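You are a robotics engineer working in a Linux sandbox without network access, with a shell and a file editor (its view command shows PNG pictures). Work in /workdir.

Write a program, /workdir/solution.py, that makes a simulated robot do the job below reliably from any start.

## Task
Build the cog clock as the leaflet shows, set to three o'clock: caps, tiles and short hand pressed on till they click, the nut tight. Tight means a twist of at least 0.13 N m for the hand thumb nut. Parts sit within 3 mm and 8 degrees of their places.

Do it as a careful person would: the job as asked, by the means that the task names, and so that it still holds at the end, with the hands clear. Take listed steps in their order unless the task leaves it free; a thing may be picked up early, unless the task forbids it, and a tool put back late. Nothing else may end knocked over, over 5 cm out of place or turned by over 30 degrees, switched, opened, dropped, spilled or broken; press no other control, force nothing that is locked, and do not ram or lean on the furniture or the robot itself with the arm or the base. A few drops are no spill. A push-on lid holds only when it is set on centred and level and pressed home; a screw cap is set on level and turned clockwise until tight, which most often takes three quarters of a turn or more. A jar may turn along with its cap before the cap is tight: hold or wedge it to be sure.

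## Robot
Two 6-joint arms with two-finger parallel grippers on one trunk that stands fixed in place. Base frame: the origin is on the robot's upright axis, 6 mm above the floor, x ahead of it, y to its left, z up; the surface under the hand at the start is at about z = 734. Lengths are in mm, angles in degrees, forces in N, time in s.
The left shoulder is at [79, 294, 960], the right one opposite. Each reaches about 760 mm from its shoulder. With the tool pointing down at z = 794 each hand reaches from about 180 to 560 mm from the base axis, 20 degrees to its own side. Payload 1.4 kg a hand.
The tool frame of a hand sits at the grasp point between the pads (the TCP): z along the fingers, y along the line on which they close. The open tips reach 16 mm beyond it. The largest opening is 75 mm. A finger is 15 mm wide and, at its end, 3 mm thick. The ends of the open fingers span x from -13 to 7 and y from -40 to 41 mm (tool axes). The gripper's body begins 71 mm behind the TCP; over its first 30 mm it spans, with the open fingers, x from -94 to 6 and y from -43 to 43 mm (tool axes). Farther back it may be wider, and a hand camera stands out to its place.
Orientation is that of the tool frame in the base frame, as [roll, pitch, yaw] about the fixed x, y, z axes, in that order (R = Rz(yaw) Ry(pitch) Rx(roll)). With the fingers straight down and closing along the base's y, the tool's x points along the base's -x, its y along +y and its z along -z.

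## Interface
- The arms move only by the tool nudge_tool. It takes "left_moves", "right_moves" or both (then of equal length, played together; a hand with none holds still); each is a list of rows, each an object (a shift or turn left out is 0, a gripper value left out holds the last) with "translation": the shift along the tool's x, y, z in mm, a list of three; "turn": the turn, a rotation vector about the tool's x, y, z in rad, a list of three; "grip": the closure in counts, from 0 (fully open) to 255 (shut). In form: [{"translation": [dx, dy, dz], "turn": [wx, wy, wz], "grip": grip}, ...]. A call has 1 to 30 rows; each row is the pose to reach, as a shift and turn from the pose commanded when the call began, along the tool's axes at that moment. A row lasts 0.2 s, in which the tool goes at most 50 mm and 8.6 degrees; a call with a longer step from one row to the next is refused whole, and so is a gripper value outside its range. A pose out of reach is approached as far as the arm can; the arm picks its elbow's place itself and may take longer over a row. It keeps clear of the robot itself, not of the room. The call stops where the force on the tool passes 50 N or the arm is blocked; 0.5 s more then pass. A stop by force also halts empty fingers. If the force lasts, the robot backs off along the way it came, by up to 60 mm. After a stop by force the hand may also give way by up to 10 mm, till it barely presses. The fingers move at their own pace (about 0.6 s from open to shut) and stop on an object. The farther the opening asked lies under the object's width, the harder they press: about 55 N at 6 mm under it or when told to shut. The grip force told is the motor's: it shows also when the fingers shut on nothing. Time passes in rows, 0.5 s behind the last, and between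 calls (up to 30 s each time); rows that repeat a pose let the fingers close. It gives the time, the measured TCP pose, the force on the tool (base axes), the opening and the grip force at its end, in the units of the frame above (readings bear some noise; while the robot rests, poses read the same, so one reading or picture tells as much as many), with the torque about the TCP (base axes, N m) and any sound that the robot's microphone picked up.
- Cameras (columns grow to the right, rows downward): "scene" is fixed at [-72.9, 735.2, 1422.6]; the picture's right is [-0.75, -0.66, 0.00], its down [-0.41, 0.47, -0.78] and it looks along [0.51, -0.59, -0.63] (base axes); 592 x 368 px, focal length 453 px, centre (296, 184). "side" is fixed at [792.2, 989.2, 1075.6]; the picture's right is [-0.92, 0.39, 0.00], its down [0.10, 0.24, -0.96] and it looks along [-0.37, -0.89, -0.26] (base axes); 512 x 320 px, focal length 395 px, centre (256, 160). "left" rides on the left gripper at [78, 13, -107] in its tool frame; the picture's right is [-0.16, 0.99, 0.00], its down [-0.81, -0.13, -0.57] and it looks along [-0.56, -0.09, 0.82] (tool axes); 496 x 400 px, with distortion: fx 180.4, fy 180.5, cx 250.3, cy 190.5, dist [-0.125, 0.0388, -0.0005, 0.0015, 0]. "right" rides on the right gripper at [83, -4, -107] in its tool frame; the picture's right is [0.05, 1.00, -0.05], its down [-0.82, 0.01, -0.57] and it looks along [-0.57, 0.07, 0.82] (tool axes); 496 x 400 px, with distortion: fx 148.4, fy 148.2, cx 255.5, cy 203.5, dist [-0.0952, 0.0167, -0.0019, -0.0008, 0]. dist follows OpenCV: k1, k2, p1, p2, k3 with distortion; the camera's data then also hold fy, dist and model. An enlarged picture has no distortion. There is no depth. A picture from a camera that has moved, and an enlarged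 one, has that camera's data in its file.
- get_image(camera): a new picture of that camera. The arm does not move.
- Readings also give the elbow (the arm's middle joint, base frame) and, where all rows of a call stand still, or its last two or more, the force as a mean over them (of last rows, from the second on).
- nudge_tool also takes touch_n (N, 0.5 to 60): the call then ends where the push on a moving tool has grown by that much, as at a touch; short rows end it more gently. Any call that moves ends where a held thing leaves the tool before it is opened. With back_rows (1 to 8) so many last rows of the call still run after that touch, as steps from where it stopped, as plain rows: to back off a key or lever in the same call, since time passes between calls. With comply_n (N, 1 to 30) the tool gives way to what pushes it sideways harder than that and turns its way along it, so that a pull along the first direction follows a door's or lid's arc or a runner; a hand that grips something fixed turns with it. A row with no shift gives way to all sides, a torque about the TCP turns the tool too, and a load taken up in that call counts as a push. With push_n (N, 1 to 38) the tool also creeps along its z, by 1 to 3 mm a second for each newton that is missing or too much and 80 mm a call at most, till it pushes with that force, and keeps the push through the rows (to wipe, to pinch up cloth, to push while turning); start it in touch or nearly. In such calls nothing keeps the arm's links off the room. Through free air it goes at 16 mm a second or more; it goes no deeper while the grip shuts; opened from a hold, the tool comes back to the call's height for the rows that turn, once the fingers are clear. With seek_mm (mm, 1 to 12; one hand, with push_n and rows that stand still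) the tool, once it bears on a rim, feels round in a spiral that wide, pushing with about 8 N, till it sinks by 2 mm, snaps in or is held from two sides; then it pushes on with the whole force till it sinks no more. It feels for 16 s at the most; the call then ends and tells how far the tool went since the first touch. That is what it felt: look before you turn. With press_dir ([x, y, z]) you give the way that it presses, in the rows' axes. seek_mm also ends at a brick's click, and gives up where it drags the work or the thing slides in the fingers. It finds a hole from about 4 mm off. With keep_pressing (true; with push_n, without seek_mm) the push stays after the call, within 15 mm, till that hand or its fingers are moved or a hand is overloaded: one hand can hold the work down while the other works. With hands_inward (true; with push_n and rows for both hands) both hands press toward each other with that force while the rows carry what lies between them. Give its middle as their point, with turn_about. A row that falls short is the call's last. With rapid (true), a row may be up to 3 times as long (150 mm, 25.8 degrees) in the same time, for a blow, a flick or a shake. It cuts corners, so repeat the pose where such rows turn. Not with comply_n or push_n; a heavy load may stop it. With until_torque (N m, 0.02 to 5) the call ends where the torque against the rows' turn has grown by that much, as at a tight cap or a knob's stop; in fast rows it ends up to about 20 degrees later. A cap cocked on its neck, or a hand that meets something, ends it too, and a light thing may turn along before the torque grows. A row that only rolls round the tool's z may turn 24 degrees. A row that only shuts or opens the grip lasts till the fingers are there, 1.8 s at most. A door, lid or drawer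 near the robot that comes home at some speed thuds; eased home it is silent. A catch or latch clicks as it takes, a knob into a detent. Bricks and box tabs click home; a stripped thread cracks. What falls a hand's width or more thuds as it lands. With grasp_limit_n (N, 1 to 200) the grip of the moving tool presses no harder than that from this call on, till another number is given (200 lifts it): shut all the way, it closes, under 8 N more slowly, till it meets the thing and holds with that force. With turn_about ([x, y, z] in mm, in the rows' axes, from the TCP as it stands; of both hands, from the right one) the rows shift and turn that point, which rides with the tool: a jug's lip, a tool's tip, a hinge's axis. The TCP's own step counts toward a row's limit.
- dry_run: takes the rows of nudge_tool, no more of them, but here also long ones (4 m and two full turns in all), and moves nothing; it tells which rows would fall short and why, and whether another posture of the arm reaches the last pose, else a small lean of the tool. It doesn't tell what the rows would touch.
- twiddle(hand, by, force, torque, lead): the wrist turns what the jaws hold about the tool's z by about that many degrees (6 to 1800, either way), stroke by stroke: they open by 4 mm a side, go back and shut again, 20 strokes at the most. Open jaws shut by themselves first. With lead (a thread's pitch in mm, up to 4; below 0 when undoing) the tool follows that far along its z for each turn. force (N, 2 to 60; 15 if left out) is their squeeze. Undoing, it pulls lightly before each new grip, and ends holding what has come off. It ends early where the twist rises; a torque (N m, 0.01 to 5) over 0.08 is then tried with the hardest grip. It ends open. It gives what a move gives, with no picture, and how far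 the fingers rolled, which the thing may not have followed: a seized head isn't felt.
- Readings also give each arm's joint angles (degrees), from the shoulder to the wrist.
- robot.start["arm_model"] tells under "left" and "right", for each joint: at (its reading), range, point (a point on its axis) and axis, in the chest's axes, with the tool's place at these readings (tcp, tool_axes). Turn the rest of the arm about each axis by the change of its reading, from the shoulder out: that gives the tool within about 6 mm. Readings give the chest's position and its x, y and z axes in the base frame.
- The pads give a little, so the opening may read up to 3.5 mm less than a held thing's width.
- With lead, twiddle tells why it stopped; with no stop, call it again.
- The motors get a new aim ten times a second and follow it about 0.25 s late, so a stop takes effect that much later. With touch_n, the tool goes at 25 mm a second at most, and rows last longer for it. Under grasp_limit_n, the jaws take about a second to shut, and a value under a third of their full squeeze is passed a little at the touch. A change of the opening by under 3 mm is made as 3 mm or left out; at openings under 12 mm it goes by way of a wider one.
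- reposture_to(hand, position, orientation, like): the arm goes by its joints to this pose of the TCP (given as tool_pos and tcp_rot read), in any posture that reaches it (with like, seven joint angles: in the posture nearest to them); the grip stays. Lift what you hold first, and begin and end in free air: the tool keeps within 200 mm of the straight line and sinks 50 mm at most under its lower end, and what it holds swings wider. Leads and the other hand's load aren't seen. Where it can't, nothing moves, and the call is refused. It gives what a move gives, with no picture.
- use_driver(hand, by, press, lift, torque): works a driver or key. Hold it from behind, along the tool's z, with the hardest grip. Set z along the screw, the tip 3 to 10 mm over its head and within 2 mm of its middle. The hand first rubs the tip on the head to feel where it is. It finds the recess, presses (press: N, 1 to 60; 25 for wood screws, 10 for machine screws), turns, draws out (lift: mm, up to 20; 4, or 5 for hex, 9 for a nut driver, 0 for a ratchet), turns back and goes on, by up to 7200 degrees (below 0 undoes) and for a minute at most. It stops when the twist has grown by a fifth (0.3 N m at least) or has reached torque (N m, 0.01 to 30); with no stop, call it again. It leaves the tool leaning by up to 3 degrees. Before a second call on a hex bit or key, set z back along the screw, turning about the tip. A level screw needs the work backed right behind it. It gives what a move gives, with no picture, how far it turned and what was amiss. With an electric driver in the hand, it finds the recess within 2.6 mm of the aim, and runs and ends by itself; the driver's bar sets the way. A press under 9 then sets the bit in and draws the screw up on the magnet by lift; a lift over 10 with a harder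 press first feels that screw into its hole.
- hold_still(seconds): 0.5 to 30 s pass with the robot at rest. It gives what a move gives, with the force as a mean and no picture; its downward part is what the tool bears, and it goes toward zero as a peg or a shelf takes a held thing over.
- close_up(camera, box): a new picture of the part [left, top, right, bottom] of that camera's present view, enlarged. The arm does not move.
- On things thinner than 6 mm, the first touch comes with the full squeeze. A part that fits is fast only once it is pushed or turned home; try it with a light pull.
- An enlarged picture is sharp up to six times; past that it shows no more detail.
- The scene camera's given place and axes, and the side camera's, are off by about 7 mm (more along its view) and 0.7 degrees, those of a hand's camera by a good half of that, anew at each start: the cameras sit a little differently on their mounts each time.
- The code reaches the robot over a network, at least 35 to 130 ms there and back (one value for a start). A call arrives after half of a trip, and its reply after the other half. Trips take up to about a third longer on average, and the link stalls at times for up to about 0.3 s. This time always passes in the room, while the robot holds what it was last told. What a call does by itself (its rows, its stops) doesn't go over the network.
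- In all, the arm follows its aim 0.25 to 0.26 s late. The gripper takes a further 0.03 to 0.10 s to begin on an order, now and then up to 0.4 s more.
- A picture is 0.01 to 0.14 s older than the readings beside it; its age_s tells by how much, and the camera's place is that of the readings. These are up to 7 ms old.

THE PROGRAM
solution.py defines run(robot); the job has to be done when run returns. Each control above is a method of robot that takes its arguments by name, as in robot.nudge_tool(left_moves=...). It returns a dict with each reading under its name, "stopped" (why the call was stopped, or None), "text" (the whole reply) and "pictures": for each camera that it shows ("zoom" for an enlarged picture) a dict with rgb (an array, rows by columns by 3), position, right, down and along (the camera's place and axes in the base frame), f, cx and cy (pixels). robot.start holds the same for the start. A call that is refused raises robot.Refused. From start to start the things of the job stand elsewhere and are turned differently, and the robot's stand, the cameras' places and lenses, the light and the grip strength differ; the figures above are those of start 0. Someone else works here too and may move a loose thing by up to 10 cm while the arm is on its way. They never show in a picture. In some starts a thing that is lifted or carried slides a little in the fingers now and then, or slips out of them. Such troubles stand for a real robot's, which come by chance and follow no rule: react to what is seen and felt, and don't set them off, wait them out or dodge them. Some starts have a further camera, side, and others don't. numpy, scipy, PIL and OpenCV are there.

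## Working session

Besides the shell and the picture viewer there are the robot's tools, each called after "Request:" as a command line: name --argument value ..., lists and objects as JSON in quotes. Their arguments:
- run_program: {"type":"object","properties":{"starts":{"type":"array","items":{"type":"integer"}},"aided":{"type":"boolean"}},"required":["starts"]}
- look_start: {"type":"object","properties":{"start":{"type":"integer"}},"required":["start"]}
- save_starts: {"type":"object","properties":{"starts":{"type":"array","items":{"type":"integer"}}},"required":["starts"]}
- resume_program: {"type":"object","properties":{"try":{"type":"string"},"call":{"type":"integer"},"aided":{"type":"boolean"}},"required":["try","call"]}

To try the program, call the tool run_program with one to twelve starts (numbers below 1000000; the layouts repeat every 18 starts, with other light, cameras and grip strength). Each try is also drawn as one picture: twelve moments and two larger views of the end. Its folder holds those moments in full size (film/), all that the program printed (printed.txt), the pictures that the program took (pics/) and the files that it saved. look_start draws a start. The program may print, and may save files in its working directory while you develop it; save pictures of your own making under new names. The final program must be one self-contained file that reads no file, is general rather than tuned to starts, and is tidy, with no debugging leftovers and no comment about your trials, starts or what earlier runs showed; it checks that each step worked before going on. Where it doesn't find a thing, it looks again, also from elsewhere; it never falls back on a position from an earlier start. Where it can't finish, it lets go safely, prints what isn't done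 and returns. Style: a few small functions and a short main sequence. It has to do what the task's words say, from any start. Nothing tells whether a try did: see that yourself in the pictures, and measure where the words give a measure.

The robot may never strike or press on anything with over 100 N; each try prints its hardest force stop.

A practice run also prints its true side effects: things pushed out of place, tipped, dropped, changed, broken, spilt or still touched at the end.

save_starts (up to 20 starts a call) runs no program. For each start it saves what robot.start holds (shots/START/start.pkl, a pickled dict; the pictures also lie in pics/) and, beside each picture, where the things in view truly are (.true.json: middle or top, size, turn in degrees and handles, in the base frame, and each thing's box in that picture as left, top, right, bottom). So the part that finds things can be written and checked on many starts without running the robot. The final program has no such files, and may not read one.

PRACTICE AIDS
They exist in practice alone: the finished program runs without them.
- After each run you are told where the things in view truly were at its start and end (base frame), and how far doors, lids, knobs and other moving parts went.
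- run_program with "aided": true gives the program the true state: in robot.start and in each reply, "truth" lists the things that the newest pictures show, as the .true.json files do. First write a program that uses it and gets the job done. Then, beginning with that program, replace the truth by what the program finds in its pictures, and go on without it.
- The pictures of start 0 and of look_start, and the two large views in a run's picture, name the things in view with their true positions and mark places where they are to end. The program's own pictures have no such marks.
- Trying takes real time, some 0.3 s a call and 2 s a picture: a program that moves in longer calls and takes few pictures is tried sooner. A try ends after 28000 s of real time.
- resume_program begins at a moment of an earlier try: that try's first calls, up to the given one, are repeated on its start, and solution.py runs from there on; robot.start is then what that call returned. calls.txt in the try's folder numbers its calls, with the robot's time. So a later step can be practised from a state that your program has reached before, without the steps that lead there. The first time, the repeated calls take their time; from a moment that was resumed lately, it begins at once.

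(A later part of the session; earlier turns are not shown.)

```bash
cd /workdir && sed -n 1,520p src/l_handle.py
```

```text
# ---------------------------------------------------------------- taking parts and setting them down

def squared(part, hold):
    """The part's pose in the hand once the pads have centred it and turned it flush."""
    across = hold[1, :3] * [1, 1, 0]
    if part.kind == "tile":
        across = across * (abs(across) == abs(across).max())
    attitude = swing(hold[:3, :3] @ unit(across), Y) @ hold
    return at(apply(hold, part.middle) * [1, 0, 1], attitude) @ shift(-part.middle)


def alike(part, pose, other):
    """The pose; a round part's is turned about its axis to come nearest to the other."""
    poses = pose @ (SPINS if part.round else SPINS[:1])
    return poses[(poses * other)[:, :3, :3].sum((1, 2)).argmax()]


def check_grasp(arm):
    if arm.part and arm.opening < 1:
        part, arm.part = arm.part, None
        part.lose(arm.pose @ arm.hold)
        raise Setback(f"the {part.name} is not in the fingers")


def find_slipped(view, part, tool, hold):
    """The best match for a part that has tipped or slid in the fingers, marked down by how far: (merit, pose)."""
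    pads = (FINGERTIP - 3) * Z
    guesses = [tool @ shift(pads) @ turn(tip * Y) @ shift(-pads) @ hold for tip in range(-42, 43, 7)]
    guesses += [view.spin(part.shape, view.slide(part.hub, guess, 6, .5)[0][1]) for guess in guesses if part.hub]
    quality, pose = match(view, part.shape, guesses, 5, (4, 4, 2), grain=.5, tries=5)
    change = inverse(tool @ hold) @ pose
    return (quality > .33) * (quality - .06 - .03 * norm(change[:3, 3]) - .003 * tilt(change)), pose


def sight_held(arm):
    """Measures how the part sits in the fingers, unless it is hidden, and returns the picture."""
    check_grasp(arm)
    part = arm.part
    view = arm.look(apply(arm.pose @ arm.hold, part.middle), part.radius + 16)
    tool = view.pose @ inverse(arm.mount)
    shape, in_sight = arm.bench.unhidden(view, part.shape, tool @ arm.hold)
    guesses = [tool @ arm.hold @ turn(by * Z) for by in (range(-15, 16, 5) if part.kind == "hand" else [0])]
    hits = [match(view, shape, guesses, 2, (1, 2, .3), grain=.35, tries=2)] if in_sight > .5 else [(0, None)]
    if in_sight > .8 and hits[0][0] < .42:
        hits.append(find_slipped(view, part, tool, arm.hold))
    quality, pose = max(hits, key=lambda hit: hit[0])
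    on_pin = norm((tool @ arm.hold - arm.bench.panel @ part.seat)[:3, 3]) < part.pin
    if quality > (.25 if on_pin else .13):
        arm.hold = inverse(tool) @ pose
    elif in_sight > .8 and not on_pin:
        raise Setback(f"the {part.name} does not sit right in the fingers")
    return view


def approach(arms, part, detour):
    """Brings a hand over the part and makes sure of it from close by: (arm, tool pose, whether it suits the seat)."""
    for attempt in range(4):
        just_seen = part.pose is None and attempt > 1
        if part.pose is None:
            search(arms, part)
        arm, grip, direct = choose_grip(arms, part, detour)
        before = part.pose
        arm.travel(shift(24 * Z) @ before @ grip, jaws=width(part, grip) + PLAY)
        part.lose(before)
        view = arm.look(part.last_seen, part.radius + 25)
        expected = rate(view, part, *match(view, part.shape, [before], 18, (2, 4, 8)))
        identify(view, arm.bench, part.last_seen, True, [expected])
        if part.pose is None and just_seen:
            part.pose = before
        if part.pose is not None:
            change = inverse(before) @ alike(part, part.pose, before)
            if norm(change[:3, 3]) < 20 and norm(turn_of(change)) < 10:
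                return arm, before @ change @ grip, direct
    raise Setback(f"the {part.name} is hard to make out")


def pick(arm, part, goal):
    """Shuts the fingers gently on the part, and hard only once they have found its width."""
    arm.play(paced([arm.aim, shift(14 * Z) @ goal], 8) + paced([shift(14 * Z) @ goal, shift(-Z) @ goal], 5))
    arm.creep(goal)
    arm.grip(0, grasp_limit_n=12)
    arm.hold = squared(part, inverse(arm.pose) @ part.pose)
    part.lose(part.pose)
    if not -4 < arm.opening - width(part, inverse(arm.hold)) < 2.5:
        part.missed.append(goal)
        let_go(arm, width(part, inverse(arm.hold)))
        raise Setback(f"the fingers have missed the {part.name}")
    arm.part = part
    arm.play([arm.aim] * 2 + paced([arm.aim, shift(18 * Z) @ arm.aim], 10), grasp_limit_n=200)
    sight_held(arm)


def let_go(arm, size=None):
    if arm.part:
        arm.part.lose(arm.pose @ arm.hold)
    arm.part = None
    arm.grip(min((size or arm.opening) + PLAY, WIDEST), grasp_limit_n=200)
    arm.glide(shift(22 * Z) @ arm.aim, 8)


def set_down(arms, arm):
    """Puts the held part on the mat, from where it can be taken with a better grip or by the other hand."""
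    part, goal = arm.part, choose_rest(arms, arm)
    arm.travel(shift(8 * Z) @ goal)
    arm.glide(shift(-3 * Z) @ goal, 3)
    check_grasp(arm)
    pose = arm.pose @ arm.hold
    let_go(arm)
    part.pose = level(pose) if tilt(pose) < 35 else None


# ---------------------------------------------------------------- putting parts on the panel

def match_panel(view, bench):
    """The best match for the panel, sought ever farther from where it was: (merit, pose)."""
    shape, pose = bench.dial(), bench.panel
    hits = [match(view, shape, [pose @ turn(by * Z) for by in (-2, 0, 2)], 10, (1.5, 1.5, 4), tries=1)]
    if hits[0][0] < .38:
        steps = itertools.product(range(-10, 11, 5), range(-10, 11, 5), (-5, 0, 5))
        hits.append(match(view, shape, [shift(step) @ pose for step in steps], 4, (1.5, 1.5, 4), tries=6))
    if all(quality < .3 for quality, _ in hits):
        rough = pose
        for span in (40, 12):
            rough = fit_rim(view, rough, 114 * bench.scale, span)
        guesses = np.array([guess @ turn(by * Z) for guess in (pose, rough) for by in range(-14, 15, 2)])
        for by in (0, 30, -30, -60):
            quality, found = match(view, shape, guesses @ turn(by * Z), 6, (2, 2, 5))
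            hits.append((quality - (.12 if by else .08), found))
    return max(hits, key=lambda hit: hit[0])


def track_panel(arm, *closer):
    """The panel's pose as this hand sees it now; closer pictures sharpen it."""
    bench = arm.bench
    views = [arm.look(bench.panel[:3, 3], 150), *closer]
    for view in views if arm.part else []:
        view.cover(apply(arm.pose @ arm.hold, arm.part.points))
    merit, pose = match_panel(views[0], bench)
    if merit < .2 or tilt(pose) > 6:
        raise Setback("the panel is not to be made out")
    pose = fit(views, bench.dial(), pose, (1, 1, 3), (4, 2))
    bench.move_panel(at((*pose[:2, 3], bench.panel[2, 3]), level(pose)))
    return pose


def sight_seat(arm, seat):
    """Where the seat is, and where the held part is from there."""
    panel = track_panel(arm, sight_held(arm))
    place = alike(arm.part, panel @ seat, arm.pose @ arm.hold)
    return place, (inverse(place) @ arm.pose @ arm.hold)[:3, 3]


def thread_on(arm, seat):
    """Works the held part down its pin until it rests, and returns the tool's pose for the part fully home."""
    part, bias, misses = arm.part, np.zeros(2), 0
    rests_at = 5.5 if part.kind == "nut" else 3.6 if part.clicks else 2.5
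    arm.travel(arm.bench.panel @ seat @ shift((part.pin + 7) * Z) @ inverse(arm.hold))
    arm.bench.clicked = False
    place, error = sight_seat(arm, seat)
    while misses < 8:
        on_pin = error[2] < part.pin - 1.5 and norm(error[:2]) < 4.5
        height = error[2] if on_pin else part.pin
        aside = bias + polar(min(max(misses - 1, 0), 2.5), 2.4 * misses)[0]
        start, end = (place @ shift(*aside, z) @ inverse(arm.hold) for z in (height + 2, max(height - 7, -1)))
        arm.play(paced([arm.aim, start], 4) + arm.stirred(start, end))
        if part.clicks and arm.bench.clicked:
            return arm.pose
        place, error = sight_seat(arm, seat)
        if error[2] < rests_at and norm(error[:2]) < 3.5:
            return place @ inverse(arm.hold)
        if error[2] > height - 2 or norm(error[:2]) > 4.5:
            bias = .5 * error[:2] if height < part.pin - 4 else np.clip(bias - .5 * error[:2], -3, 3)
            misses += 1
    raise Setback(f"the {part.name} does not go onto its pin")


def hold_down(arm, tool):
    """Sets the other hand on the panel, if it can get there, so that a press near the rim does not tip it."""
    other, prop = arm.partner, choose_prop(arm, tool)
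    if prop is None:
        return
    other.parked = False
    with contextlib.suppress(Setback):
        other.cross(shift(16 * Z) @ prop, jaws=0)
        other.glide(shift(-2 * Z) @ prop, 4)
        other.glide(other.loaded(shift(-2 * Z) @ prop, -12 * Z), 3)
    if not other.order_known:
        other.park()


def press(arm, home):
    """Pushes straight down, harder and harder, until it clicks; the orders follow the arm as its joints give."""
    for force in (12, 22, 29, 33, 36, 39, 42, 44, 44):
        if arm.bench.clicked or arm.reply["stopped"] or norm(arm.force) > 40:
            break
        goal = arm.loaded(home if force < 30 else arm.pose, -force * Z)
        arm.play([between(arm.aim, goal, share) for share in (.35, .7, 1)])
    arm.play([between(arm.aim, home, share) for share in (.35, .7, 1)])


def press_from_above(arms, part):
    """Presses on the part's top with the fingertips; they straddle the spindle where it stands in the way."""
    top, panel = apply(part.pose, 2 * part.middle), arms[0].bench.panel
    tools = np.array([shift(top) @ tool_attitude(heading, lean) @ shift(-min(lean / 2, 4), 0, -FINGERTIP)
                      for heading in range(0, 360, 10) for lean in range(0, 55, 5)])
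    arm = min(arms, key=lambda arm: strain(arm, tools).min() - (top - panel[:3, 3]) @ unit(arm.linkage.points[0]) / 8)
    tool = inverse(panel) @ tools[strain(arm, tools).argmin()]
    arm.travel(panel @ shift(max(part.pin - 4, 8) * Z) @ tool, jaws=12 if part.hub else 0, settle=True)
    home = track_panel(arm) @ tool
    if part.kind == "tile":
        hold_down(arm, home)
    arm.glide(shift(2 * Z) @ home, 4)
    arm.creep(shift(3 * Z) @ home)
    arm.glide(shift(-4 * Z) @ arm.aim, 2)
    press(arm, home)
    arm.glide(shift(25 * Z) @ home)
    confirm(arm, part, part.pose)


def sight_seated(arm, part, pose):
    """How well the part is seen at its seat, and its pose from there."""
    place = track_panel(arm) @ part.seat
    pose = at(place[:3, 3], level(pose))
    guesses = [pose @ turn(by * Z) @ turn(droop * Y) for by in (-12, -6, -3, 0, 3, 6, 12)
               for droop in ((0, 5, 10) if part.kind == "hand" else (0,))]
    view = arm.look(apply(pose, part.middle), part.radius + 20)
    shape, in_sight = arm.bench.unhidden(view, part.shape, pose)
    quality, pose = match(view, shape, guesses, 6, (2, 4, 2), grain=.5, tries=9) if in_sight > .7 else (0, pose)
    return quality, inverse(place) @ pose


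def confirm(arm, part, pose):
    """Checks that the part sits squarely on its pin with the fingers off it, and notes how high."""
    arm.partner.park()
    quality, error = sight_seated(arm, part, pose)
    if quality < .25 or norm(error[:2, 3]) > 3:
        for viewpoint in arm.viewpoints(pose[:3, 3], 260)[:1]:
            arm.travel(viewpoint)
            quality, error = sight_seated(arm, part, pose)
    askew = quality > .2 and not part.round and abs(turn_of(error)[2]) > 5 + 3 * arm.bench.clicked
    if askew or not arm.bench.clicked and (quality < .2 or norm(error[:2, 3]) > 4):
        part.lose(arm.bench.panel @ part.seat @ error)
        raise Setback(f"the {part.name} does not sit squarely on its pin")
    part.proud = error[2, 3]


def mount(arm, seat):
    part = arm.part
    home = thread_on(arm, seat)
    if part.kind == "tile" and closes_poorly(part, inverse(arm.hold)) and not arm.bench.clicked:
        hold_down(arm, home)
    if part.clicks:
        press(arm, home)
    pose = arm.pose @ arm.hold
    let_go(arm)
    confirm(arm, part, pose)
    part.pose, part.done = arm.bench.panel @ part.seat, True
    for _ in range(3):
        if part.clicks and not arm.bench.clicked:
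            press_from_above([arm, arm.partner], part)
    if part.clicks and not arm.bench.clicked:
        print(f"No click was heard from the {part.name}.")


def build_in(arms, part):
    """Fetches the part and puts it on its pin, starting afresh after each setback."""
    for attempt in range(12):
        try:
            for arm in arms:
                check_grasp(arm)
                if arm.part:
                    set_down(arms, arm)
            arm, goal, direct = approach(arms, part, 4 + 2 * attempt)
            pick(arm, part, goal)
            seat, cost = choose_seat(arm)
            if direct and cost < 8 + attempt:
                return mount(arm, seat)
        except Setback as setback:
            print(f"Trying again: {setback}.")
            if part.done:
                part.lose(part.pose)
    raise Setback(f"the {part.name} could not be put on")


# ---------------------------------------------------------------- the nut

PITCH = .7  # mm for each turn
TIGHT = .26  # N m over the arm's own friction: well past the 0.13 asked for, and short of turning the panel


def nut_grip(panel, nut, heading, lean, rise):
    """The tool's pose round the nut, with the fingertips so high over its seat."""
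    centre = apply(panel @ nut.seat, (rise + (5 - lean / 12) * np.sin(np.radians(lean))) * Z)
    return at(centre, swing(Z, panel[:3, 2]) @ tool_attitude(heading, lean)) @ shift(-lean / 12, 0, -FINGERTIP)


def choose_stroke(arms, nut):
    """The arm, lean and headings, in clockwise order, for the longest easy stroke about the spindle."""
    plans = []
    for arm, lean, half in itertools.product(arms, range(5, 40, 5), (32, 48, 64)):
        headings = arm.linkage.heading(nut.pose[:3, 3]) + np.arange(half, -half - 1, -8)
        tools = np.array([nut_grip(arm.bench.panel, nut, heading, lean, 5) for heading in headings])
        plans.append((strain(arm, tools).max() + 120 / half, arm, lean, headings))
    return min(plans, key=lambda plan: plan[0])[1:]


def ready_stroke(arm, nut, origin, headings, lean, rise):
    """Steers the open fingers round the nut, a little aside if the panel has wandered, and returns a stroke's poses."""
    for look in range(7):
        panel = track_panel(arm)
        stroke = np.array([nut_grip(panel, nut, heading, lean, rise) for heading in headings])
        across = stroke[0, :3, 1]
        stroke[:, :3, 3] += across * np.clip(.25 * (origin - panel)[:3, 3] @ across, -2, 2)
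        error = norm(apply(arm.pose - stroke[0], FINGERTIP * Z))
        if error < 1.4 + .15 * look:
            return stroke
        if look == 0:
            arm.glide(stroke[0], 5)
        elif error > 4:
            arm.play(paced([arm.aim, shift(14 * Z) @ arm.pose, shift(14 * Z) @ stroke[0], stroke[0]], 5))
        arm.creep(stroke[0])
    raise Setback("the fingers do not get round the nut")


def turn_nut(arm, stroke, twists):
    """Makes one stroke, bearing on the panel and in small steps once the twist rises; tells whether it came tight."""
    idle, rises, done, tight = min(np.median(twists), .15), [0], 1, False
    while done < len(stroke) and not (tight or arm.reply["stopped"]):
        count = 1 if done == 1 or max(twists[-4:]) > idle + .1 else 3
        arm.play([arm.loaded(pose, -15 * Z) for pose in stroke[done:done + count]])
        twists.append(arm.twist(arm.bench.panel[:3, 3]))
        rises.append(twists[-1] - idle)
        done, tight = min(done + count, len(stroke)), np.mean(rises[-2:]) > TIGHT
    arm.play([between(arm.aim, stroke[done - 1], .6)])
    arm.play([arm.aim, *stroke[done - 1::-1], stroke[0], stroke[0]], arm.opening + PLAY + 2)
    return tight or np.median(rises) > .65 * TIGHT


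def screw_down(arms, nut):
    """Turns the nut, gripping it above the long hand's hub, until it has come tight in two strokes running."""
    arm, lean, headings = choose_stroke(arms, nut)
    twists, outcomes, misses, arm.bench.clicked = [.08], [], 0, False
    arm.travel(nut_grip(arm.bench.panel, nut, headings[0], lean, 22), jaws=nut.sides[0] + PLAY)
    origin = track_panel(arm)
    while sum(outcomes[-2:]) < 2 and misses < 4 and (turns := len(outcomes) * np.ptp(headings) / 360) < 10:
        rise = 3 + .85 * np.clip(nut.proud + .3 - PITCH * turns, 0, 4) - .4 * misses
        stroke = ready_stroke(arm, nut, origin, headings, lean, rise)
        arm.grip(0)
        if arm.opening > nut.sides[0] / 2:
            outcomes.append(turn_nut(arm, stroke, twists))
        else:
            misses += 1
            arm.grip(nut.sides[0] + PLAY)
    let_go(arm)
    confirm(arm, nut, nut.pose)
    if sum(outcomes[-2:]) < 2 or nut.proud > 2.2:
        raise Setback("the nut is not yet down tight")


def tighten(arms, nut):
    for _ in range(5):
        try:
            if not nut.done:
                build_in(arms, nut)
            return screw_down(arms, nut)
        except Setback as setback:
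            print(f"Trying again: {setback}.")
    raise Setback("the nut could not be screwed down")


# ---------------------------------------------------------------- the job

def withdraw(arms):
    for arm in sorted(arms, key=lambda arm: arm.parked):
        for _ in range(3):
            try:
                check_grasp(arm)
                if arm.part:
                    set_down(arms, arm)
                arm.park()
            except (Setback, arm.robot.Refused) as setback:
                print(f"While withdrawing: {setback}.")


def run(robot):
    bench = Bench()
    left, right = arms = [Arm(robot, side, bench) for side in ("left", "right")]
    left.partner, right.partner = right, left
    try:
        calibrate(arms, bench)
        survey(arms, bench)
        for part in bench.parts:
            build_in(arms, part)
        tighten(arms, bench.parts[-1])
    except (Setback, robot.Refused) as setback:
        missing = [part.name for part in bench.parts if not part.done]
        print(f"Not done: {setback}. The nut is not tight; still to be put on: {', '.join(missing) or 'nothing'}.")
    withdraw(arms)
```

```bash
cd /workdir && sed -n 222,380p runs/037_start68/log.txt | cut -c1-230
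```

```text
 752 c482 p204 PART short hand
 752 c482 p204  plan left lean 15/15 j4 52 direct cost 1.8
 758 c484 p205   id short hand [ 382. -120.] z+0.9 tilt 1 ( short hand 0.58 short hand 0.57 )
 762 c487 p205   creep [-1.5  0.5  2. ] 2 [-0.8  0.7 -0. ] F [-5.   6.7  1. ]
 765 c490 p206   held 0.46 vis 1.0 open 16.2/9.0 15.3/53.1 [ 0.1 -0.1 -0.   0.1 -0.1  0.6]
 765 c490 p206   seatcost 1.2 j4 47
 770 c493 p208   seat 0.49 0.52 [ 2.6 -6.2 27.5 -1.6 -0.6 -0.6] F [ 9.8 -3.7  1.6]
 774 c496 p210   seat 0.52 0.52 [ 0.   1.3 20.7  0.3  0.2 -0.2] F [-4.7  2.7 -0.7]
 778 c499 p212   seat 0.53 0.51 [-0.9  0.7 14.1  0.3  0.1 -0.1] F [-8.6  3.6 -0.6]
 782 c502 p214   seat 0.27 0.49 [-0.9 -0.1  3.6 -0.4  0.  -0.1] F [ 8.2 -3.5  0.8]
 784 c503 p214    ! nudge_tool heard: snap
 785 c504 p214   press [9] clicked
 788 c508 p216   confirm 0.37 [0.4 0.9 0.4] tilt 1 yaw -0.1
 788 c508 p216 PART long hand
 788 c508 p216  plan right lean 40/40 j4 48 STAGED cost 7.7
 799 c511 p217   id long hand [658. -66.] z-3.8 tilt 1 ( long hand 0.37 long hand 0.36 )
 803 c513 p217   creep [-2.6 -0.8  0.9] 1 [0.8 0.2 0. ] F [-9.5 -4.3  2. ]
 806 c515 p217    ! nudge_tool stopped in row 2 (right hand): the held thing left the tool; the commanded pose is now the measured one
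 806 c515 p217   held vis 1.0 open 14.9/9.8 0.0/43.5 [0. 0. 0. 0. 0. 0.]
 806 c515 p217 Trying again: the long hand is not in the fingers.
 806 c515 p217  search long hand [657.2 -65.8 762. ]
 810 c520 p219   no [675. -58. 767.] ( long hand 0.06 long hand 0.06 )
 810 c521 p220   id long hand [608. -82.] z-2.8 tilt 0 ( long hand 0.59 nut 0.14 )
 810 c521 p220  plan right lean 30/30 j4 54 STAGED cost 1.4
 816 c523 p221   id long hand [608. -81.] z-3.9 tilt 1 ( long hand 0.55 long hand 0.55 )
 819 c525 p221   creep [-1.7 -0.3  0.7] 1 [0.8 0.4 0.1] F [-7.9 -3.6  2. ]
 823 c528 p222   held 0.44 vis 1.0 open 16.8/9.1 16.2/49.3 [ 0.3  0.2  0.3 -0.9  0.2 -0.9]
 823 c528 p222   seatcost inf j4 14
 831 c532 p222  set down long hand [410.8 -25.9 765.2]
 831 c532 p222  plan left lean 15/15 j4 75 direct cost 0.3
 841 c535 p223   id long hand [410. -28.] z-1.1 tilt 1 ( long hand 0.53 long hand 0.53 )
 847 c541 p223   creep [-1.5  3.3 -1.2] 5 [ 0.2  0.1 -1.1] F [-5.6  5.4  2.5]
 851 c544 p224   held 0.38 0.39 vis 1.0 open 16.8/7.8 16.2/50.4 [ 0.3 -0.2  0.2  0.   0.1  0.5]
 851 c544 p224   seatcost 0.2 j4 59
 855 c547 p226   seat 0.27 0.53 [ 1.  10.  21.1  0.5  0.6  1.4] F [ 1.6 -1.3  2.8]
 860 c550 p228   seat 0.27 0.54 [-5.   7.7  6.4  1.   0.8  0.7] F [-8.3  2.7  0.8]
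 864 c553 p230   seat 0.27 0.54 [-5.3  7.1  6.7  1.3  1.3  0.5] F [-6.6  3.2  3.6]
 869 c556 p232   seat 0.24 0.54 [-5.8  6.8  6.6  1.2  1.   0.3] F [ 6.6 -0.6  8.3]
 874 c559 p234   seat 0.24 0.54 [-5.2  7.1  6.4  1.1  1.3  0.3] F [ 5.6 -2.1  7.6]
 878 c562 p236   seat 0.21 0.54 [-8.2  3.5  6.   0.7  1.3  0.1] F [-9.   4.2  0.7]
 883 c565 p238   panel 0.54 [-0.3  5.4  0.2]
 883 c565 p238   seat 0.23 0.54 [-8.3  3.5  6.1  1.1  1.8  0.3] F [-3.8  1.4  5.3]
 888 c568 p240   seat 0.22 0.54 [-6.1  6.2  6.1  0.9  1.5  0.6] F [-4.6  1.7  2.4]
 892 c571 p242   seat 0.24 0.54 [-6.9  5.7  5.9  1.4  1.4  0.5] F [-11.1   4.5   0.6]
 892 c571 p242 Trying again: the long hand does not go onto its pin.
 902 c575 p242  set down long hand [436.2 337.9 762.5]
 902 c575 p242  plan left lean 15/15 j4 111 direct cost 0.8
 904 c577 p243   id long hand [436. 340.] z-1.8 tilt 0 ( long hand 0.51 long hand 0.51 )
 914 c586 p243   creep [-5.7  0.8 -2.9] 8 [ 0.  -0.1 -0.7] F [ 4.6 -0.1 -3.1]
 917 c589 p244   held 0.39 0.39 vis 1.0 open 16.4/13.3 16.0/53.7 [ 0.5 -0.1  0.4  0.2  0.5  1.8]
 917 c589 p244   seatcost 0.5 j4 48
 921 c592 p246   seat 0.33 0.55 [-4.9  2.9 18.4  0.4  1.1  0.5] F [ 1.1 -0.1  1.8]
 926 c595 p248   seat 0.32 0.54 [-0.6  3.1 14.9  0.   0.   0.5] F [ 2.8 -1.7 15.2]
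 930 c598 p250   seat 0.33 0.53 [ 1.1  2.4 15.1 -0.2 -0.6  0.6] F [ 2.2 -0.8 15.3]
 935 c601 p252   seat 0.34 0.54 [ 1.3  1.7 14.9  0.4 -0.6  0.6] F [-8.1  4.1 11.8]
 940 c604 p254   seat 0.36 0.54 [ 1.4  1.5 15.   0.2 -0.7  0.7] F [-6.8  3.  11.8]
 944 c607 p256   seat 0.35 0.54 [ 1.3  0.9 12.9  0.3 -1.2  0.7] F [ 2.9 -1.  15.9]
 949 c610 p258   seat 0.30 0.54 [-1.   0.5  6.7  0.4 -1.   0.5] F [ 0.9 -0.1  9. ]
 953 c613 p260   seat 0.30 0.54 [-1.3  0.1  6.9  0.2 -1.3  0.5] F [-5.   3.3  9.5]
 958 c616 p262   seat 0.26 0.54 [ 0.6 -0.  -0.4  0.2 -0.5  0.8] F [ 5.2 -1.9 12.6]
 961 c620 p264   confirm 0.35 [0.8 0.2 1.4] tilt 11 yaw -0.0
 961 c620 p264 PART nut
 961 c620 p264  plan left lean 30/30 j4 48 direct cost 5.7
 966 c622 p265   id nut [543. -56.] z+2.0 tilt 0 ( nut 0.52 nut 0.52 )
 975 c631 p265   creep [-0.9  3.7 -2.9] 8 [ 0.  -0.8 -0.6] F [ 9.2 -7.   0.1]
 979 c634 p266   held 0.38 0.38 vis 1.0 open 15.5/13.6 14.9/55.8 [-0.1 -0.1 -0.2 -0.1 -0.1  0.1]
 979 c634 p266   seatcost 1.2 j4 81
 982 c637 p268   panel 0.47 [ 2.7 -5.2 -0.5]
 982 c637 p268   seat 0.41 0.47 [ 3.8  8.9 13.7  0.8  0.8 -0.2] F [ 2.  -0.4  0.4]
 987 c640 p270   seat 0.40 0.48 [-3.6  8.3 -0.1  1.1  0.9  0.3] F [-8.5  4.4  8.7]
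 991 c643 p272   seat 0.41 0.49 [-3.9  8.4 -0.   1.3  0.7  0.7] F [-3.4  2.9 11.5]
 996 c646 p274   seat 0.42 0.49 [-4.   8.5 -0.2  0.9  0.3  0.5] F [-0.1  1.4 11.8]
1000 c649 p276   seat 0.43 0.50 [-4.1  8.5  0.   1.2  0.9  0.5] F [-0.3  1.2 13.1]
1004 c652 p278   seat 0.43 0.50 [-4.4  8.2  0.3  2.   0.9  0.6] F [-1.5  1.5 10.4]
1009 c655 p280   seat 0.43 0.49 [-4.2  8.3  0.2  1.8  1.3  0.4] F [-8.8  4.2  9.5]
1013 c658 p282   seat 0.43 0.50 [-4.2  8.5  0.2  1.4  1.   0.5] F [ 0.2  0.3 12.4]
1018 c661 p284   seat 0.44 0.49 [-3.7  8.6  0.2  1.4  0.5  0.7] F [-10.    3.7   7.1]
1018 c661 p284 Trying again: the nut does not go onto its pin.
1027 c665 p284  set down nut [496.2 399.9 764.4]
1027 c665 p284  plan left lean 20/20 j4 97 direct cost 0.5
1030 c667 p285   id nut [496. 402.] z-1.9 tilt 1 ( nut 0.56 nut 0.56 )
1039 c676 p285   creep [-6.9  4.  -1.9] 8 [-0.2 -1.2 -0.9] F [4.1 1.4 0.5]
1042 c679 p286   held 0.51 vis 1.0 open 15.3/13.9 14.9/55.8 [-0.2 -0.1 -0.3  0.1 -0.1 -0. ]
1042 c679 p286   seatcost 0.5 j4 56
1046 c682 p288   seat 0.46 0.51 [-6.1  5.1 13.8  0.8  0.5  0.8] F [ 0.9 -0.3  2.4]
1051 c685 p290   seat 0.45 0.51 [ 0.5  3.4  7.6 -0.1 -0.5  0.8] F [-8.9  3.4  9.5]
1055 c688 p292   seat 0.45 0.51 [ 0.9  3.3  7.8 -0.1 -0.6  0.8] F [-7.9  3.2 13.4]
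1059 c691 p294   seat 0.45 0.51 [ 1.9  2.9  7.6  0.5 -0.7  0.7] F [-1.6  1.4 17. ]
1064 c694 p296   seat 0.46 0.51 [ 2.3  2.5  7.9  0.  -1.1  0.8] F [-7.4  4.9 13.8]
1068 c697 p298   seat 0.47 0.51 [ 0.  -0.4  5.2  0.2 -0.   0.6] F [-3.2  2.6 11.1]
1071 c701 p300   confirm 0.44 [0.4 0.7 5.1] tilt 0 
1105 c731 p304   stroke [ 8  9 10 12 10]  o15.3 dz-5 r6.4 n20 [-0.5  0.1  0.1] [-0.6  1.4  0.1]
1124 c746 p306   stroke [10 11 13 13  8]  o15.3 dz-4 r6.4 n7 [-0.3  0.5 -0.4] [-0.8  1.1  0.1]
1141 c760 p308   stroke [ 9 11  9 15 13]  o15.5 dz-4 r6.4 n6 [-0.2  1.  -0.7] [-1.2  0.9  0. ]
1159 c775 p310   stroke [ 3  7  9  9 10]  o15.3 dz-5 r6.4 n7 [ 1.1 -0.3 -0.3] [-1.3  0.6  0. ]
1177 c789 p312   stroke [ 7  8  6 10 13]  o15.3 dz-4 r6.4 n6 [ 0.2  0.8 -0.8] [-1.1  0.8  0. ]
1194 c803 p314   stroke [12  8  6 14 11]  o15.3 dz-5 r6.4 n6 [ 0.2  0.7 -0.9] [-1.2  1.2 -0. ]
1222 c828 p317   stroke [ 8  8  7  9 12]  o15.3 dz-5 r6.4 n17 [ 0.2 -1.4  0.6] [-3.6  1.9  0.2]
1242 c845 p320   stroke [ 6 10  7 10 14]  o15.5 dz-4 r6.4 n9 [ 0.6 -0.2  0.1] [-1.   1.4  0. ]
1261 c861 p322   stroke [ 9  9 10 13  7]  o14.9 dz-4 r6.4 n8 [-0.2  0.4  1.2] [-1.1  1.4 -0. ]
1278 c875 p324   stroke [ 7 10  8 11  9]  o15.3 dz-4 r6.2 n6 [ 0.5  0.2 -0.3] [-1.3  1.4 -0. ]
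1299 c893 p327   stroke [ 9  8  9 12 11]  o15.3 dz-5 r6.0 n10 [-1.4 -0.4  0.6] [-2.3  3.2  0.1]
1318 c909 p329   stroke [ 9  9 10 11  7]  o15.3 dz-4 r5.9 n8 [-0.   0.4 -0.1] [-1.   1.5  0. ]
1338 c926 p331   stroke [ 6 10 10  9 10]  o15.3 dz-4 r5.7 n9 [-0.6  0.7  0.8] [-1.4  1.9 -0. ]
1357 c943 p334   stroke [ 7  7  7 15 15]  o15.3 dz-5 r5.6 n9 [0.2 0.4 0.6] [-1.6  1.4 -0. ]
1376 c958 p336   stroke [11  7 10 11 13]  o15.5 dz-4 r5.4 n7 [ 0.3 -0.5 -0.9] [-1.9  1.3 -0. ]
1402 c983 p339   stroke [ 8  7  7 13 12]  o15.3 dz-5 r5.2 n17 [ 0.6 -0.4  0.8] [-1.9  2.5 -0. ]
1420 c997 p341   stroke [ 8 12 11 12  5]  o15.5 dz-5 r5.1 n6 [ 0.5  0.2 -0.4] [-1.4  2.3 -0.1]
1440 c1015 p343   stroke [ 6  8  9  8 11]  o14.9 dz-5 r4.9 n10 [1.2 0.  0.1] [-1.   2.1 -0.2]
1461 c1033 p346   stroke [ 4 10  8  7  7]  o15.3 dz-4 r4.8 n10 [ 1.3 -0.2  1.1] [-1.1  2.1 -0.1]
1479 c1048 p348   stroke [ 8  7 11  9  5]  o15.3 dz-4 r4.6 n7 [-0.2 -0.9 -0.7] [-1.   2.3 -0.2]
1497 c1063 p350   stroke [4 8 9 9 8]  o14.9 dz-4 r4.5 n7 [ 0.4 -0.7 -0.7] [-0.7  2.7 -0.2]
1515 c1077 p352   stroke [ 8  4 13 12 14]  o15.3 dz-4 r4.3 n6 [ 0.5  0.5 -0.5] [-0.4  2.5 -0.2]
1532 c1091 p354   stroke [ 4  6  7 10 10]  o15.3 dz-4 r4.1 n6 [ 0.1  0.1 -1.2] [-0.8  2.7 -0.2]
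1550 c1105 p356   stroke [ 8  7 12  5 14]  o15.3 dz-4 r4.0 n6 [0.2 0.3 0.1] [-1.1  2.3 -0.2]
1582 c1134 p359   stroke [ 8  9  7 11  9]  o15.3 dz-5 r3.8 n21 [ 1.2 -0.4  0.9] [-1.3  2.5 -0.2]
1596 c1147 p361   stroke [11  5 28 35 40] T o15.3 dz-4 r3.7 n5 [ 0.5  0.3 -0.8] [-1.1  2.1 -0.2]
1609 c1161 p363   stroke [27 38 35] T o15.1 dz-5 r3.5 n8 [ 0.5 -0.5  1. ] [-1.4  2.3 -0.3]
1612 c1165 p365   confirm 0.37 [0.4 0.6 0.7] tilt 0 
1612 c1165 p365 TIGHT 134 base 9 sd 2.4 0 -2 2 0 2 -4 19 26 31 18 29 26 panel [-1.9  2.2 -0.3]
1617 c1166 p365 END real 2633 s, in calls 2241, cpu 193 rss 191 panel moved [19.9 25.2 -0.5]
```

```bash
cd /workdir && cat src/h_arm.py && cat dev3.py
```

```text
# ---------------------------------------------------------------- moving and looking

class Setback(Exception):
    """A step did not work out; it may be tried again."""


def between(a, b, share):
    return at(a[:3, 3] + share * (b[:3, 3] - a[:3, 3]), turn(share * turn_of(b @ inverse(a))) @ a)


def paced(poses, stride, sweep=7.5):
    """Even steps of at most stride mm and sweep degrees along a line of poses, without its first."""
    costs = [max(norm(b[:3, 3] - a[:3, 3]) / stride, norm(turn_of(b @ inverse(a))) / sweep, 1e-6)
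             for a, b in zip(poses, poses[1:])]
    total = np.r_[0, np.cumsum(costs)]
    marks = np.interp(np.linspace(0, total[-1], int(total[-1]) + 2)[1:-1], total, range(len(poses)))
    return [between(poses[int(mark)], poses[int(mark) + 1], mark % 1) for mark in marks] + [poses[-1]]


class Arm:
    """One arm. Its poses are true ones: the motors' readings with the joints' offsets added."""

    LAG = np.array([.2, .5, .45, .7, .7, .8])  # degrees by which friction holds each joint back
    GIVE = np.degrees(1 / np.array([300, 330, 400, 28, 28, 28]))  # degrees for each N m

    def __init__(self, robot, side, bench):
        self.robot, self.side, self.bench = robot, side, bench
        self.linkage = Linkage(robot.start["arm_model"][side], robot.start["chest position"])
        self.lens, self.offsets = robot.start["pictures"][side], np.zeros(6)
        self.partner, self.parked = None, False
        self.note(robot.start)
        self.order, self.order_known, self.jaws = self.reading, False, WIDEST
        self.bracket = self.mount = inverse(self.reading) @ camera_pose(self.lens)
        self.part, self.hold = None, None

    def note(self, reply):
        attitude = Rotation.from_euler("xyz", reply[f"{self.side}_tcp_rot"], degrees=True).as_matrix()
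        self.reading, self.opening = at(reply[f"{self.side}_tool_pos"], attitude), reply[f"{self.side}_opening"]
        self.force, self.reply = np.array(reply[f"{self.side}_contact_force"]), reply
        self.listen(reply)

    def twist(self, point):
        """The torque on the hand (N m) about the upright through a point."""
        return self.reply[f"{self.side}_wrist_torque"][2] + np.cross(self.pose[:3, 3] - point, self.force)[2] / 1000

    def listen(self, reply):
        self.bench.clicked |= bool(re.search("heard:.*(snap|click)", reply.get("text") or ""))

    def offset(self, pose, sign=1):
        return self.linkage.forward(self.linkage.angles(pose) + sign * self.offsets)

    @property
    def pose(self):
        return self.offset(self.reading)

    @property
    def aim(self):
        return self.offset(self.order)

    def play(self, poses, jaws=None, **options):
        """Goes through the poses, one to a row where the steps allow it."""
        self.jaws = self.jaws if jaws is None else jaws
        marks = [self.order] + [self.offset(self.within_reach(pose), -1) for pose in poses]
        orders = [order for pair in zip(marks, marks[1:]) for order in paced(pair, 48, 8.3)]
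        for first in range(0, len(orders), 30):
            steps = inverse(self.order) @ orders[first:first + 30]
            rows = [{"translation": step[:3, 3].tolist(), "turn": np.radians(turn_of(step)).tolist(),
                     "grip": round(255 * (1 - self.jaws / WIDEST))} for step in steps]
            self.note(self.robot.nudge_tool(**{f"{self.side}_moves": rows}, **options))
            self.order = orders[first + len(rows) - 1]
            if self.reply["stopped"] or "out of reach" in self.reply["text"]:
                self.order, self.order_known = self.reading, False
                break

    def grip(self, jaws, **options):
        self.play([self.aim] * 2, jaws, **options)

    def glide(self, pose, stride=10):
        self.play(paced([self.aim, pose], stride))

    def creep(self, pose):
        """Makes up, a little at a time, for what the fingertips fall short of the pose, unless they are held back."""
        for _ in range(8):
            error = apply(pose - self.pose, FINGERTIP * Z)
            if norm(error) < 1.2 or norm(self.force) > 18:
                break
            self.play([shift(unit(error) * min(.6 * norm(error), 1.3)) @ self.aim])

    def shaken(self, pose):
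        """A dying shake about the pose, which frees the joints of their friction."""
        angles = self.linkage.angles(pose)
        sizes = np.linspace(1.8, .5, 8) * (-1) ** np.arange(8)
        return [self.linkage.forward(angles + size * self.LAG) for size in sizes] + [pose]

    def stirred(self, start, end):
        """A way between two poses on which the wrist makes the fingertips circle by a few millimetres."""
        return [self.linkage.forward(self.linkage.angles(self.within_reach(between(start, end, row / 10)))
                                     + 1.7 * self.LAG * [0, 0, 0, np.cos(1.4 * row), np.sin(1.4 * row), 0])
                for row in range(11)] + [end]

    def loaded(self, pose, force):
        """The pose to order so that the fingertips, held back at this pose, push with the force (a vector)."""
        angles = self.linkage.angles(pose)
        torques = self.linkage.levers(angles, apply(pose, FINGERTIP * Z)) @ force / 1000
        return self.linkage.forward(angles + self.GIVE * torques)

    def within_reach(self, pose):
        """The pose, leant outward about the fingertips as far as it takes to reach it."""
        axis, tip = turn(self.linkage.heading(pose[:3, 3]) * Z)[:3, 1], apply(pose, FINGERTIP * Z)
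        for lean in range(60):
            leant = shift(tip) @ turn(-lean * axis) @ shift(-tip) @ pose
            if self.linkage.solve(leant[None])[1][0] > 0:
                return leant
        raise Setback(f"the {self.side} arm cannot reach there")

    def anchor(self):
        """Orders the present pose outright, since rows count from the last order and a stop leaves it unknown."""
        attitude = Rotation.from_matrix(self.order[:3, :3]).as_euler("xyz", degrees=True)
        with contextlib.suppress(self.robot.Refused):
            self.note(self.robot.reposture_to(hand=self.side, position=self.order[:3, 3].tolist(),
                                              orientation=attitude.tolist(),
                                              like=list(self.reply[f"{self.side}_joint angles"])))
            self.order_known = True

    def park(self):
        if not self.parked:
            self.cross(at(self.linkage.points[0] * [1, 1.2, 0] + [250, 0, 980], tool_attitude(0)))
            self.parked = True

    def travel(self, goal, **options):
        self.partner.park()
        self.parked = False
        self.cross(goal, **options)

    def cross(self, goal, jaws=None, settle=False):
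        """Goes up, across and down to the goal, no higher than it takes to clear everything."""
        start, bench = self.aim, self.bench
        line = np.array([self.linkage.forward(angles) for angles in
                         np.linspace(self.linkage.angles(start), self.linkage.angles(goal), 50)])
        points = hand_points(max(self.opening, jaws or 0), self.mount)
        if self.part:
            points = np.vstack([points, apply(self.hold, self.part.points)])
        room = bench.headroom(bench.relief(14, self.part), points, line)
        heights = line[:, 2, 3] + np.maximum(16 - room, 0)
        line[:, 2, 3] = np.minimum(np.maximum.accumulate(heights), np.maximum.accumulate(heights[::-1])[::-1])
        up, across, down = ([self.within_reach(pose) for pose in leg] for leg in
                            (paced([start, line[0]], 5), line, paced([line[-1], goal], 5)))
        rows = paced([start] + up, 20) + up[-1:]
        if not self.order_known:
            self.play(rows)
            self.anchor()
            rows = []
        rows += paced(across, 30) + across[-1:] + paced(across[-1:] + down, 15)
        self.play(rows + (self.shaken(rows[-1]) if settle else rows[-1:]), jaws)
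        if self.reply["stopped"] or "other arm" in self.reply["text"]:
            raise Setback(self.reply["stopped"] or "the arms are in each other's way")

    def look(self, centre, radius):
        """An enlarged picture of what lies within the radius of a point."""
        lens, middle = self.lens, apply(inverse(self.pose @ self.mount), centre)
        rim = middle + radius * np.array([X, -X, .8 * Y, -.8 * Y])
        rays = np.c_[np.clip(rim[:, :2] / max(middle[2], 1), -1.8, 1.8), np.ones(4)]
        matrix = np.array([[lens["f"], 0, lens["cx"]], [0, lens["fy"], lens["cy"]], [0, 0, 1]])
        pixels = cv2.projectPoints(rays, np.zeros(3), np.zeros(3), matrix, np.array(lens["dist"]))[0][:, 0]
        low, high = np.clip([pixels.min(0), pixels.max(0)], 0, lens["rgb"].shape[1::-1]).round()
        if min(high - low) < 12:
            raise Setback("the place is out of the camera's sight")
        reply = self.robot.close_up(camera=self.side, box=np.r_[low, high].tolist())
        self.listen(reply)
        picture = reply["pictures"]["zoom"]
        tool = self.offset(camera_pose(picture) @ inverse(self.bracket))
        view = View(picture, tool @ self.mount)
        for corners in gripper_blocks(self.opening):
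            view.cover(apply(tool, corners + .7 * np.sign(corners - corners.mean(0))))
        return view

    def viewpoints(self, centre, distance):
        """Poses from which the camera sees the point past the fingertips, the most upright first."""
        heading = self.linkage.heading(centre)
        choices = sorted(itertools.product(range(-10, 61, 5), (0, -20, 20), (0, -40, 40, -80, 80)),
                         key=lambda c: abs(c[0]) + abs(c[1]) + abs(c[2]) / 4)
        sight = self.mount[:3, 3] + distance * unit(np.array([-.17, 0, 1]))
        poses = np.array([shift(centre) @ tool_attitude(heading, lean) @ turn(sway * X) @ turn(roll * Z) @ shift(-sight)
                          for lean, sway, roll in choices])
        poses = poses[self.linkage.solve(poses)[1] > 8]
        return poses[self.bench.headroom(self.bench.relief(14), hand_points(WIDEST, self.mount), poses) > 25]



# ---- development harness (not part of the final file): logs to log.txt, pictures to D.pkl (stream), states to S.pkl
import pickle,time,traceback,os,builtins,sys,functools
cv2.setNumThreads(1)
np.set_printoptions(suppress=True,linewidth=170,precision=1)
START=int(os.getcwd().split('start')[-1]); _LOGF=open('log.txt','w',buffering=1); _DF=open('D.pkl','wb'); _SF=open('S.pkl','wb')
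T0=time.time(); G=dict(n=0,t=0,pic=-1,rt=0.,arms=[],q=0)
def print(*a): builtins.print('%4.0f c%d p%d'%(G['t'],G['n'],G['pic']),*a,file=_LOGF)
def pv(T): return np.r_[T[:3,3],turn_of(T)]
def extra(t): return ' | '.join(l for l in t.split('\n') if l and not l.startswith(('left_','right_','chest','time','left joints','right joints','stops so far')) and 'joints allow' not in l)
class Counting:
    def __init__(s,r): s._r=r; s.start=r.start; s.Refused=r.Refused
    def __getattr__(s,n):
        f=getattr(s._r,n)
        def g(**k):
            t=time.time()
            if t-T0>M.get('LIMIT',3600): raise TimeoutError
            try: r=f(**k)
            finally: G['n']+=1; G['rt']+=time.time()-t
            G['t']=r.get('time') or G['t']; e=extra(r['text'])
            if e and (n!='close_up' or 'heard' in e): print('   !',n,e[:200])
            return r
        return g
def wrap(owner,name):
    def deco(after):
        f=owner[name] if isinstance(owner,dict) else getattr(owner,name)
        def g(*a,**k): return after(f,*a,**k)
        owner.__setitem__(name,g) if isinstance(owner,dict) else setattr(owner,name,g)
    return deco
M=globals()
@wrap(Arm,'__init__')
def _(f,s,*a): f(s,*a); G['arms'].append(s)
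@wrap(Arm,'look')
def _(f,s,centre,radius):
    v=f(s,centre,radius); G['pic']+=1
    pickle.dump(dict(tag=sys._getframe(2).f_code.co_name,side=s.side,rgb=v.image.astype(np.uint8),f=v.focal,cx=v.centre[0]+.5,cy=v.centre[1]+.5,pose=v.pose,clear=np.packbits(v.clear),centre=np.array(centre),radius=radius,t=G['t'],tool=s.pose,opening=s.opening,hold=s.hold,part=s.part and s.part.name,panel=s.bench.panel,scale=s.bench.scale,n=G['n'],done=[p.done for p in s.bench.parts]),_DF); _DF.flush()
    return v
@wrap(M,'match')
def _(f,*a,**k): r=f(*a,**k); G['q']=r[0]; G['P']=r[1]; G.setdefault('qs',[]).append(r); return r
def snap(tag):
    arms=G['arms']; b=arms[0].bench
    pickle.dump(dict(tag=tag,n=G['n'],pic=G['pic'],bench={k:v for k,v in vars(b).items() if k not in('parts','shape')},arms=[{**{k:v for k,v in vars(a).items() if k in('offsets','mount','bracket','order','jaws','order_known','parked','hold','clicked')},'part':a.part and b.parts.index(a.part)} for a in arms],parts=[(p.pose,p.trust,p.last_seen,p.done) for p in b.parts]),_SF); _SF.flush()
def where(p): b=G['arms'][0].bench; return '%s z%+.1f tilt %.0f'%(p.pose[:2,3].round(),apply(p.pose,p.points)[:,2].min()-b.mat_pose[2,3],tilt(p.pose))
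@wrap(M,'calibrate')
def _(f,arms,b): f(arms,b); print('calibrated',pv(b.panel),'%.3f'%b.scale,*[a.offsets for a in arms]); snap('survey')
@wrap(M,'survey')
def _(f,arms,b): f(arms,b); print('surveyed',b.mat.ravel(),'missing',[p.name for p in b.parts if p.pose is None])
@wrap(M,'search')
def _(f,arms,p): print(' search',p.name,p.last_seen); f(arms,p)
@wrap(M,'rate')
def _(f,*a): r=f(*a); G.setdefault('hits',[]).append(r); return r
@wrap(M,'identify')
def _(f,v,b,spot,*a,**k):
    old=[p.pose for p in b.parts]; f(v,b,spot,*a,**k); G['qs']=[]
    top=' '.join('%s %.2f'%(h[2].name,h[0]) for h in sorted(G['hits'],key=lambda h:-h[0])[:2])
    new=[p for p,o in zip(b.parts,old) if p.pose is not o]
    print('  id' if new else '  no',*[p.name+' '+where(p) for p in new] or [spot.round()],'(',top,')'); G['hits']=[]
@wrap(M,'build_in')
def _(f,arms,p): p.done or (snap(p.name),print('PART',p.name)); return f(arms,p)
@wrap(M,'choose_grip')
def _(f,arms,p,d):
    a,g,direct=r=f(arms,p,d); T=p.pose@g; print(' plan',a.side,'lean %.0f/%.0f j4 %.0f'%(180-tilt(g),180-tilt(T),a.linkage.angles(T)[2]),'direct' if direct else 'STAGED','cost %.1f'%trouble(a,p,p.pose,g[None])[0]); return r
@wrap(Arm,'creep')
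def _(f,s,P):
    e=lambda:apply(s.pose,16*Z)-apply(P,16*Z); e0=e(); n=G['n']; f(s,P); 'p0' in G or print('  creep',e0,G['n']-n,e(),'F',s.force)
@wrap(M,'sight_held')
def _(f,a):
    h=a.hold; G['qs']=[]
    try: return f(a)
    finally:
        d=np.r_[a.hold[:3,3]-h[:3,3],turn_of(a.hold@inverse(h))]; G['qh']=G['qs'][0][0] if G['qs'] else 0
        if sys._getframe(2).f_code.co_name=='pick' or abs(d).max()>1.5 or G['qh']<.2: print('  held',*['%.2f'%q for q,_ in G['qs']],'vis %.1f'%G.get('vis',1),'open',G.get('soft'),'%s/%s'%(a.opening,a.reply[a.side+'_gripper_force']),d)
@wrap(M,'match_panel')
def _(f,*a): r=f(*a); G['q']=r[0]; return r
@wrap(M,'track_panel')
def _(f,a,*v):
    old=a.bench.panel
    try: G['pan']=f(a,*v); return G['pan']
    finally:
        d=pv(inverse(old)@a.bench.panel)[[0,1,5]]
        if G['q']<.28 or abs(d).max()>4: print('  panel %.2f'%G['q'],d)
@wrap(M,'sight_seat')
def _(f,a,seat): r=f(a,seat); print('  seat %.2f %.2f'%(G['qh'],G['q']),pv(inverse(r[0])@a.pose@a.hold),'F',a.force); return r
@wrap(M,'choose_seat')
def _(f,a): r=f(a); print('  seatcost %.1f j4 %.0f'%(r[1],a.linkage.angles(a.bench.panel@r[0]@inverse(a.hold))[2])); return r
@wrap(M,'set_down')
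def _(f,arms,a): p=a.part; f(arms,a); print(' set down',p.name,p.last_seen)
@wrap(M,'press')
def _(f,a,h): G['F']=[]; f(a,h); print('  press',G.pop('F')[:-1],'clicked' if a.bench.clicked else 'NO CLICK')
@wrap(M,'choose_prop')
def _(f,a,T):
    r=f(a,T); print('  prop',None if r is None else '%s lean %.0f dist %.0f'%(apply(inverse(a.bench.panel)@r,16*Z).round(),180-tilt(r),norm(r[:3,3]-T[:3,3]))); return r
@wrap(M,'ready_stroke')
def _(f,a,*x):
    if G.pop('rs',None): print('  MISS',G['rs0'])
    n=G['n']; s=f(a,*x); G['rs']=G['rs0']='r%.1f n%d %s'%(x[-1],G['n']-n,apply(a.pose-s[0],16*Z)); return s
@wrap(Arm,'grip')
def _(f,a,j,**k):
    f(a,j,**k)
    if j==0 and k: G['soft']='%s/%s'%(a.opening,a.reply[a.side+'_gripper_force'])
@wrap(Bench,'unhidden')
def _(f,*a): r=f(*a); G['vis']=r[1]; return r
@wrap(M,'sight_seated')
def _(f,a,p,P):
    q,e=f(a,p,P)
    try: return q,e
    finally: print('  confirm %.2f'%q,e[:3,3],'tilt %.0f'%tilt(e),'' if p.round else 'yaw %.1f'%turn_of(e)[2])
@wrap(M,'tighten')
def _(f,arms,p): snap('tighten'); G['p0']=arms[0].bench.panel; f(arms,p); t=100*np.array(G['tw']); print('TIGHT',len(t),'base %.0f sd %.1f'%(np.median(t),t[:50].std()),*np.round(t[-12:]-np.median(t)).astype(int),'panel',pv(inverse(G['p0'])@arms[0].bench.panel)[[0,1,5]])
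@wrap(M,'turn_nut')
def _(f,a,s,tw):
    G['tw']=tw; n=len(tw); G['Z']=[]; z=apply(a.pose,16*Z)[2]; o=a.opening; r=f(a,s,tw); print('  stroke',np.round(100*np.array(tw[n:])).astype(int),'T' if r else '','o%.1f dz%.0f'%(o,max(G.pop('Z')[:-2])-z),G.pop('rs'),pv(inverse(G['p0'])@a.bench.panel)[[0,1,5]]); return r
@wrap(Arm,'play')
def _(f,s,poses,*a,**k):
    f(s,poses,*a,**k)
    if 'Z' in G: G['Z'].append(apply(s.pose,16*Z)[2])
    if 'F' in G: G['F'].append(round(norm(s.force)))
_run=run
def run(robot):
    t=time.time()
    try: (M.get('main') or _run)(Counting(robot))
    except Exception: print(traceback.format_exc()[-1200:])
    b=G['arms'][0].bench; snap('end')
    print('END real %.0f s, in calls %.0f, cpu %.0f'%(time.time()-t,G['rt'],time.process_time()),'rss',__import__('resource').getrusage(0).ru_maxrss//1000,'panel moved',pv(inverse(b.mat_pose)@b.panel)[[0,1,5]])
def stream(path):
    with open(path,'rb') as f:
        while f.peek(1): yield pickle.load(f)
def restore(robot,run,tag):
    S=[s for s in stream(f'/workdir/runs/{run:03d}_start{START}/S.pkl') if s['tag']==tag][0]; now=robot.start; robot.start=pickle.load(open(f'/workdir/shots/{START}/start.pkl','rb'))
    b=Bench(); arms=[Arm(robot,s,b) for s in ('left','right')]; arms[0].partner,arms[1].partner=arms[::-1]
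    b.set_out(S['bench']['panel'],S['bench']['scale']); vars(b).update(S['bench'])
    for a,x in zip(arms,S['arms']): a.note(now); vars(a).update(x); a.part=None if x['part'] is None else b.parts[x['part']]
    for p,x in zip(b.parts,S['parts']): p.pose,p.trust,p.last_seen,p.done=x
    G['n']=S['n']; return arms,b
def peek(robot,cam,centre,radius,name):
    c=robot.start['pictures'].get(cam)
    if c is None: return
    l=apply(inverse(camera_pose(c)),centre); u=l[:2]/l[2]*c['f']+[c['cx'],c['cy']]; r=radius/l[2]*c['f']*np.array([1,.7])
    cv2.imwrite(name,robot.close_up(camera=cam,box=np.r_[u-r,u+r].round().tolist())['pictures']['zoom']['rgb'][...,::-1])
```

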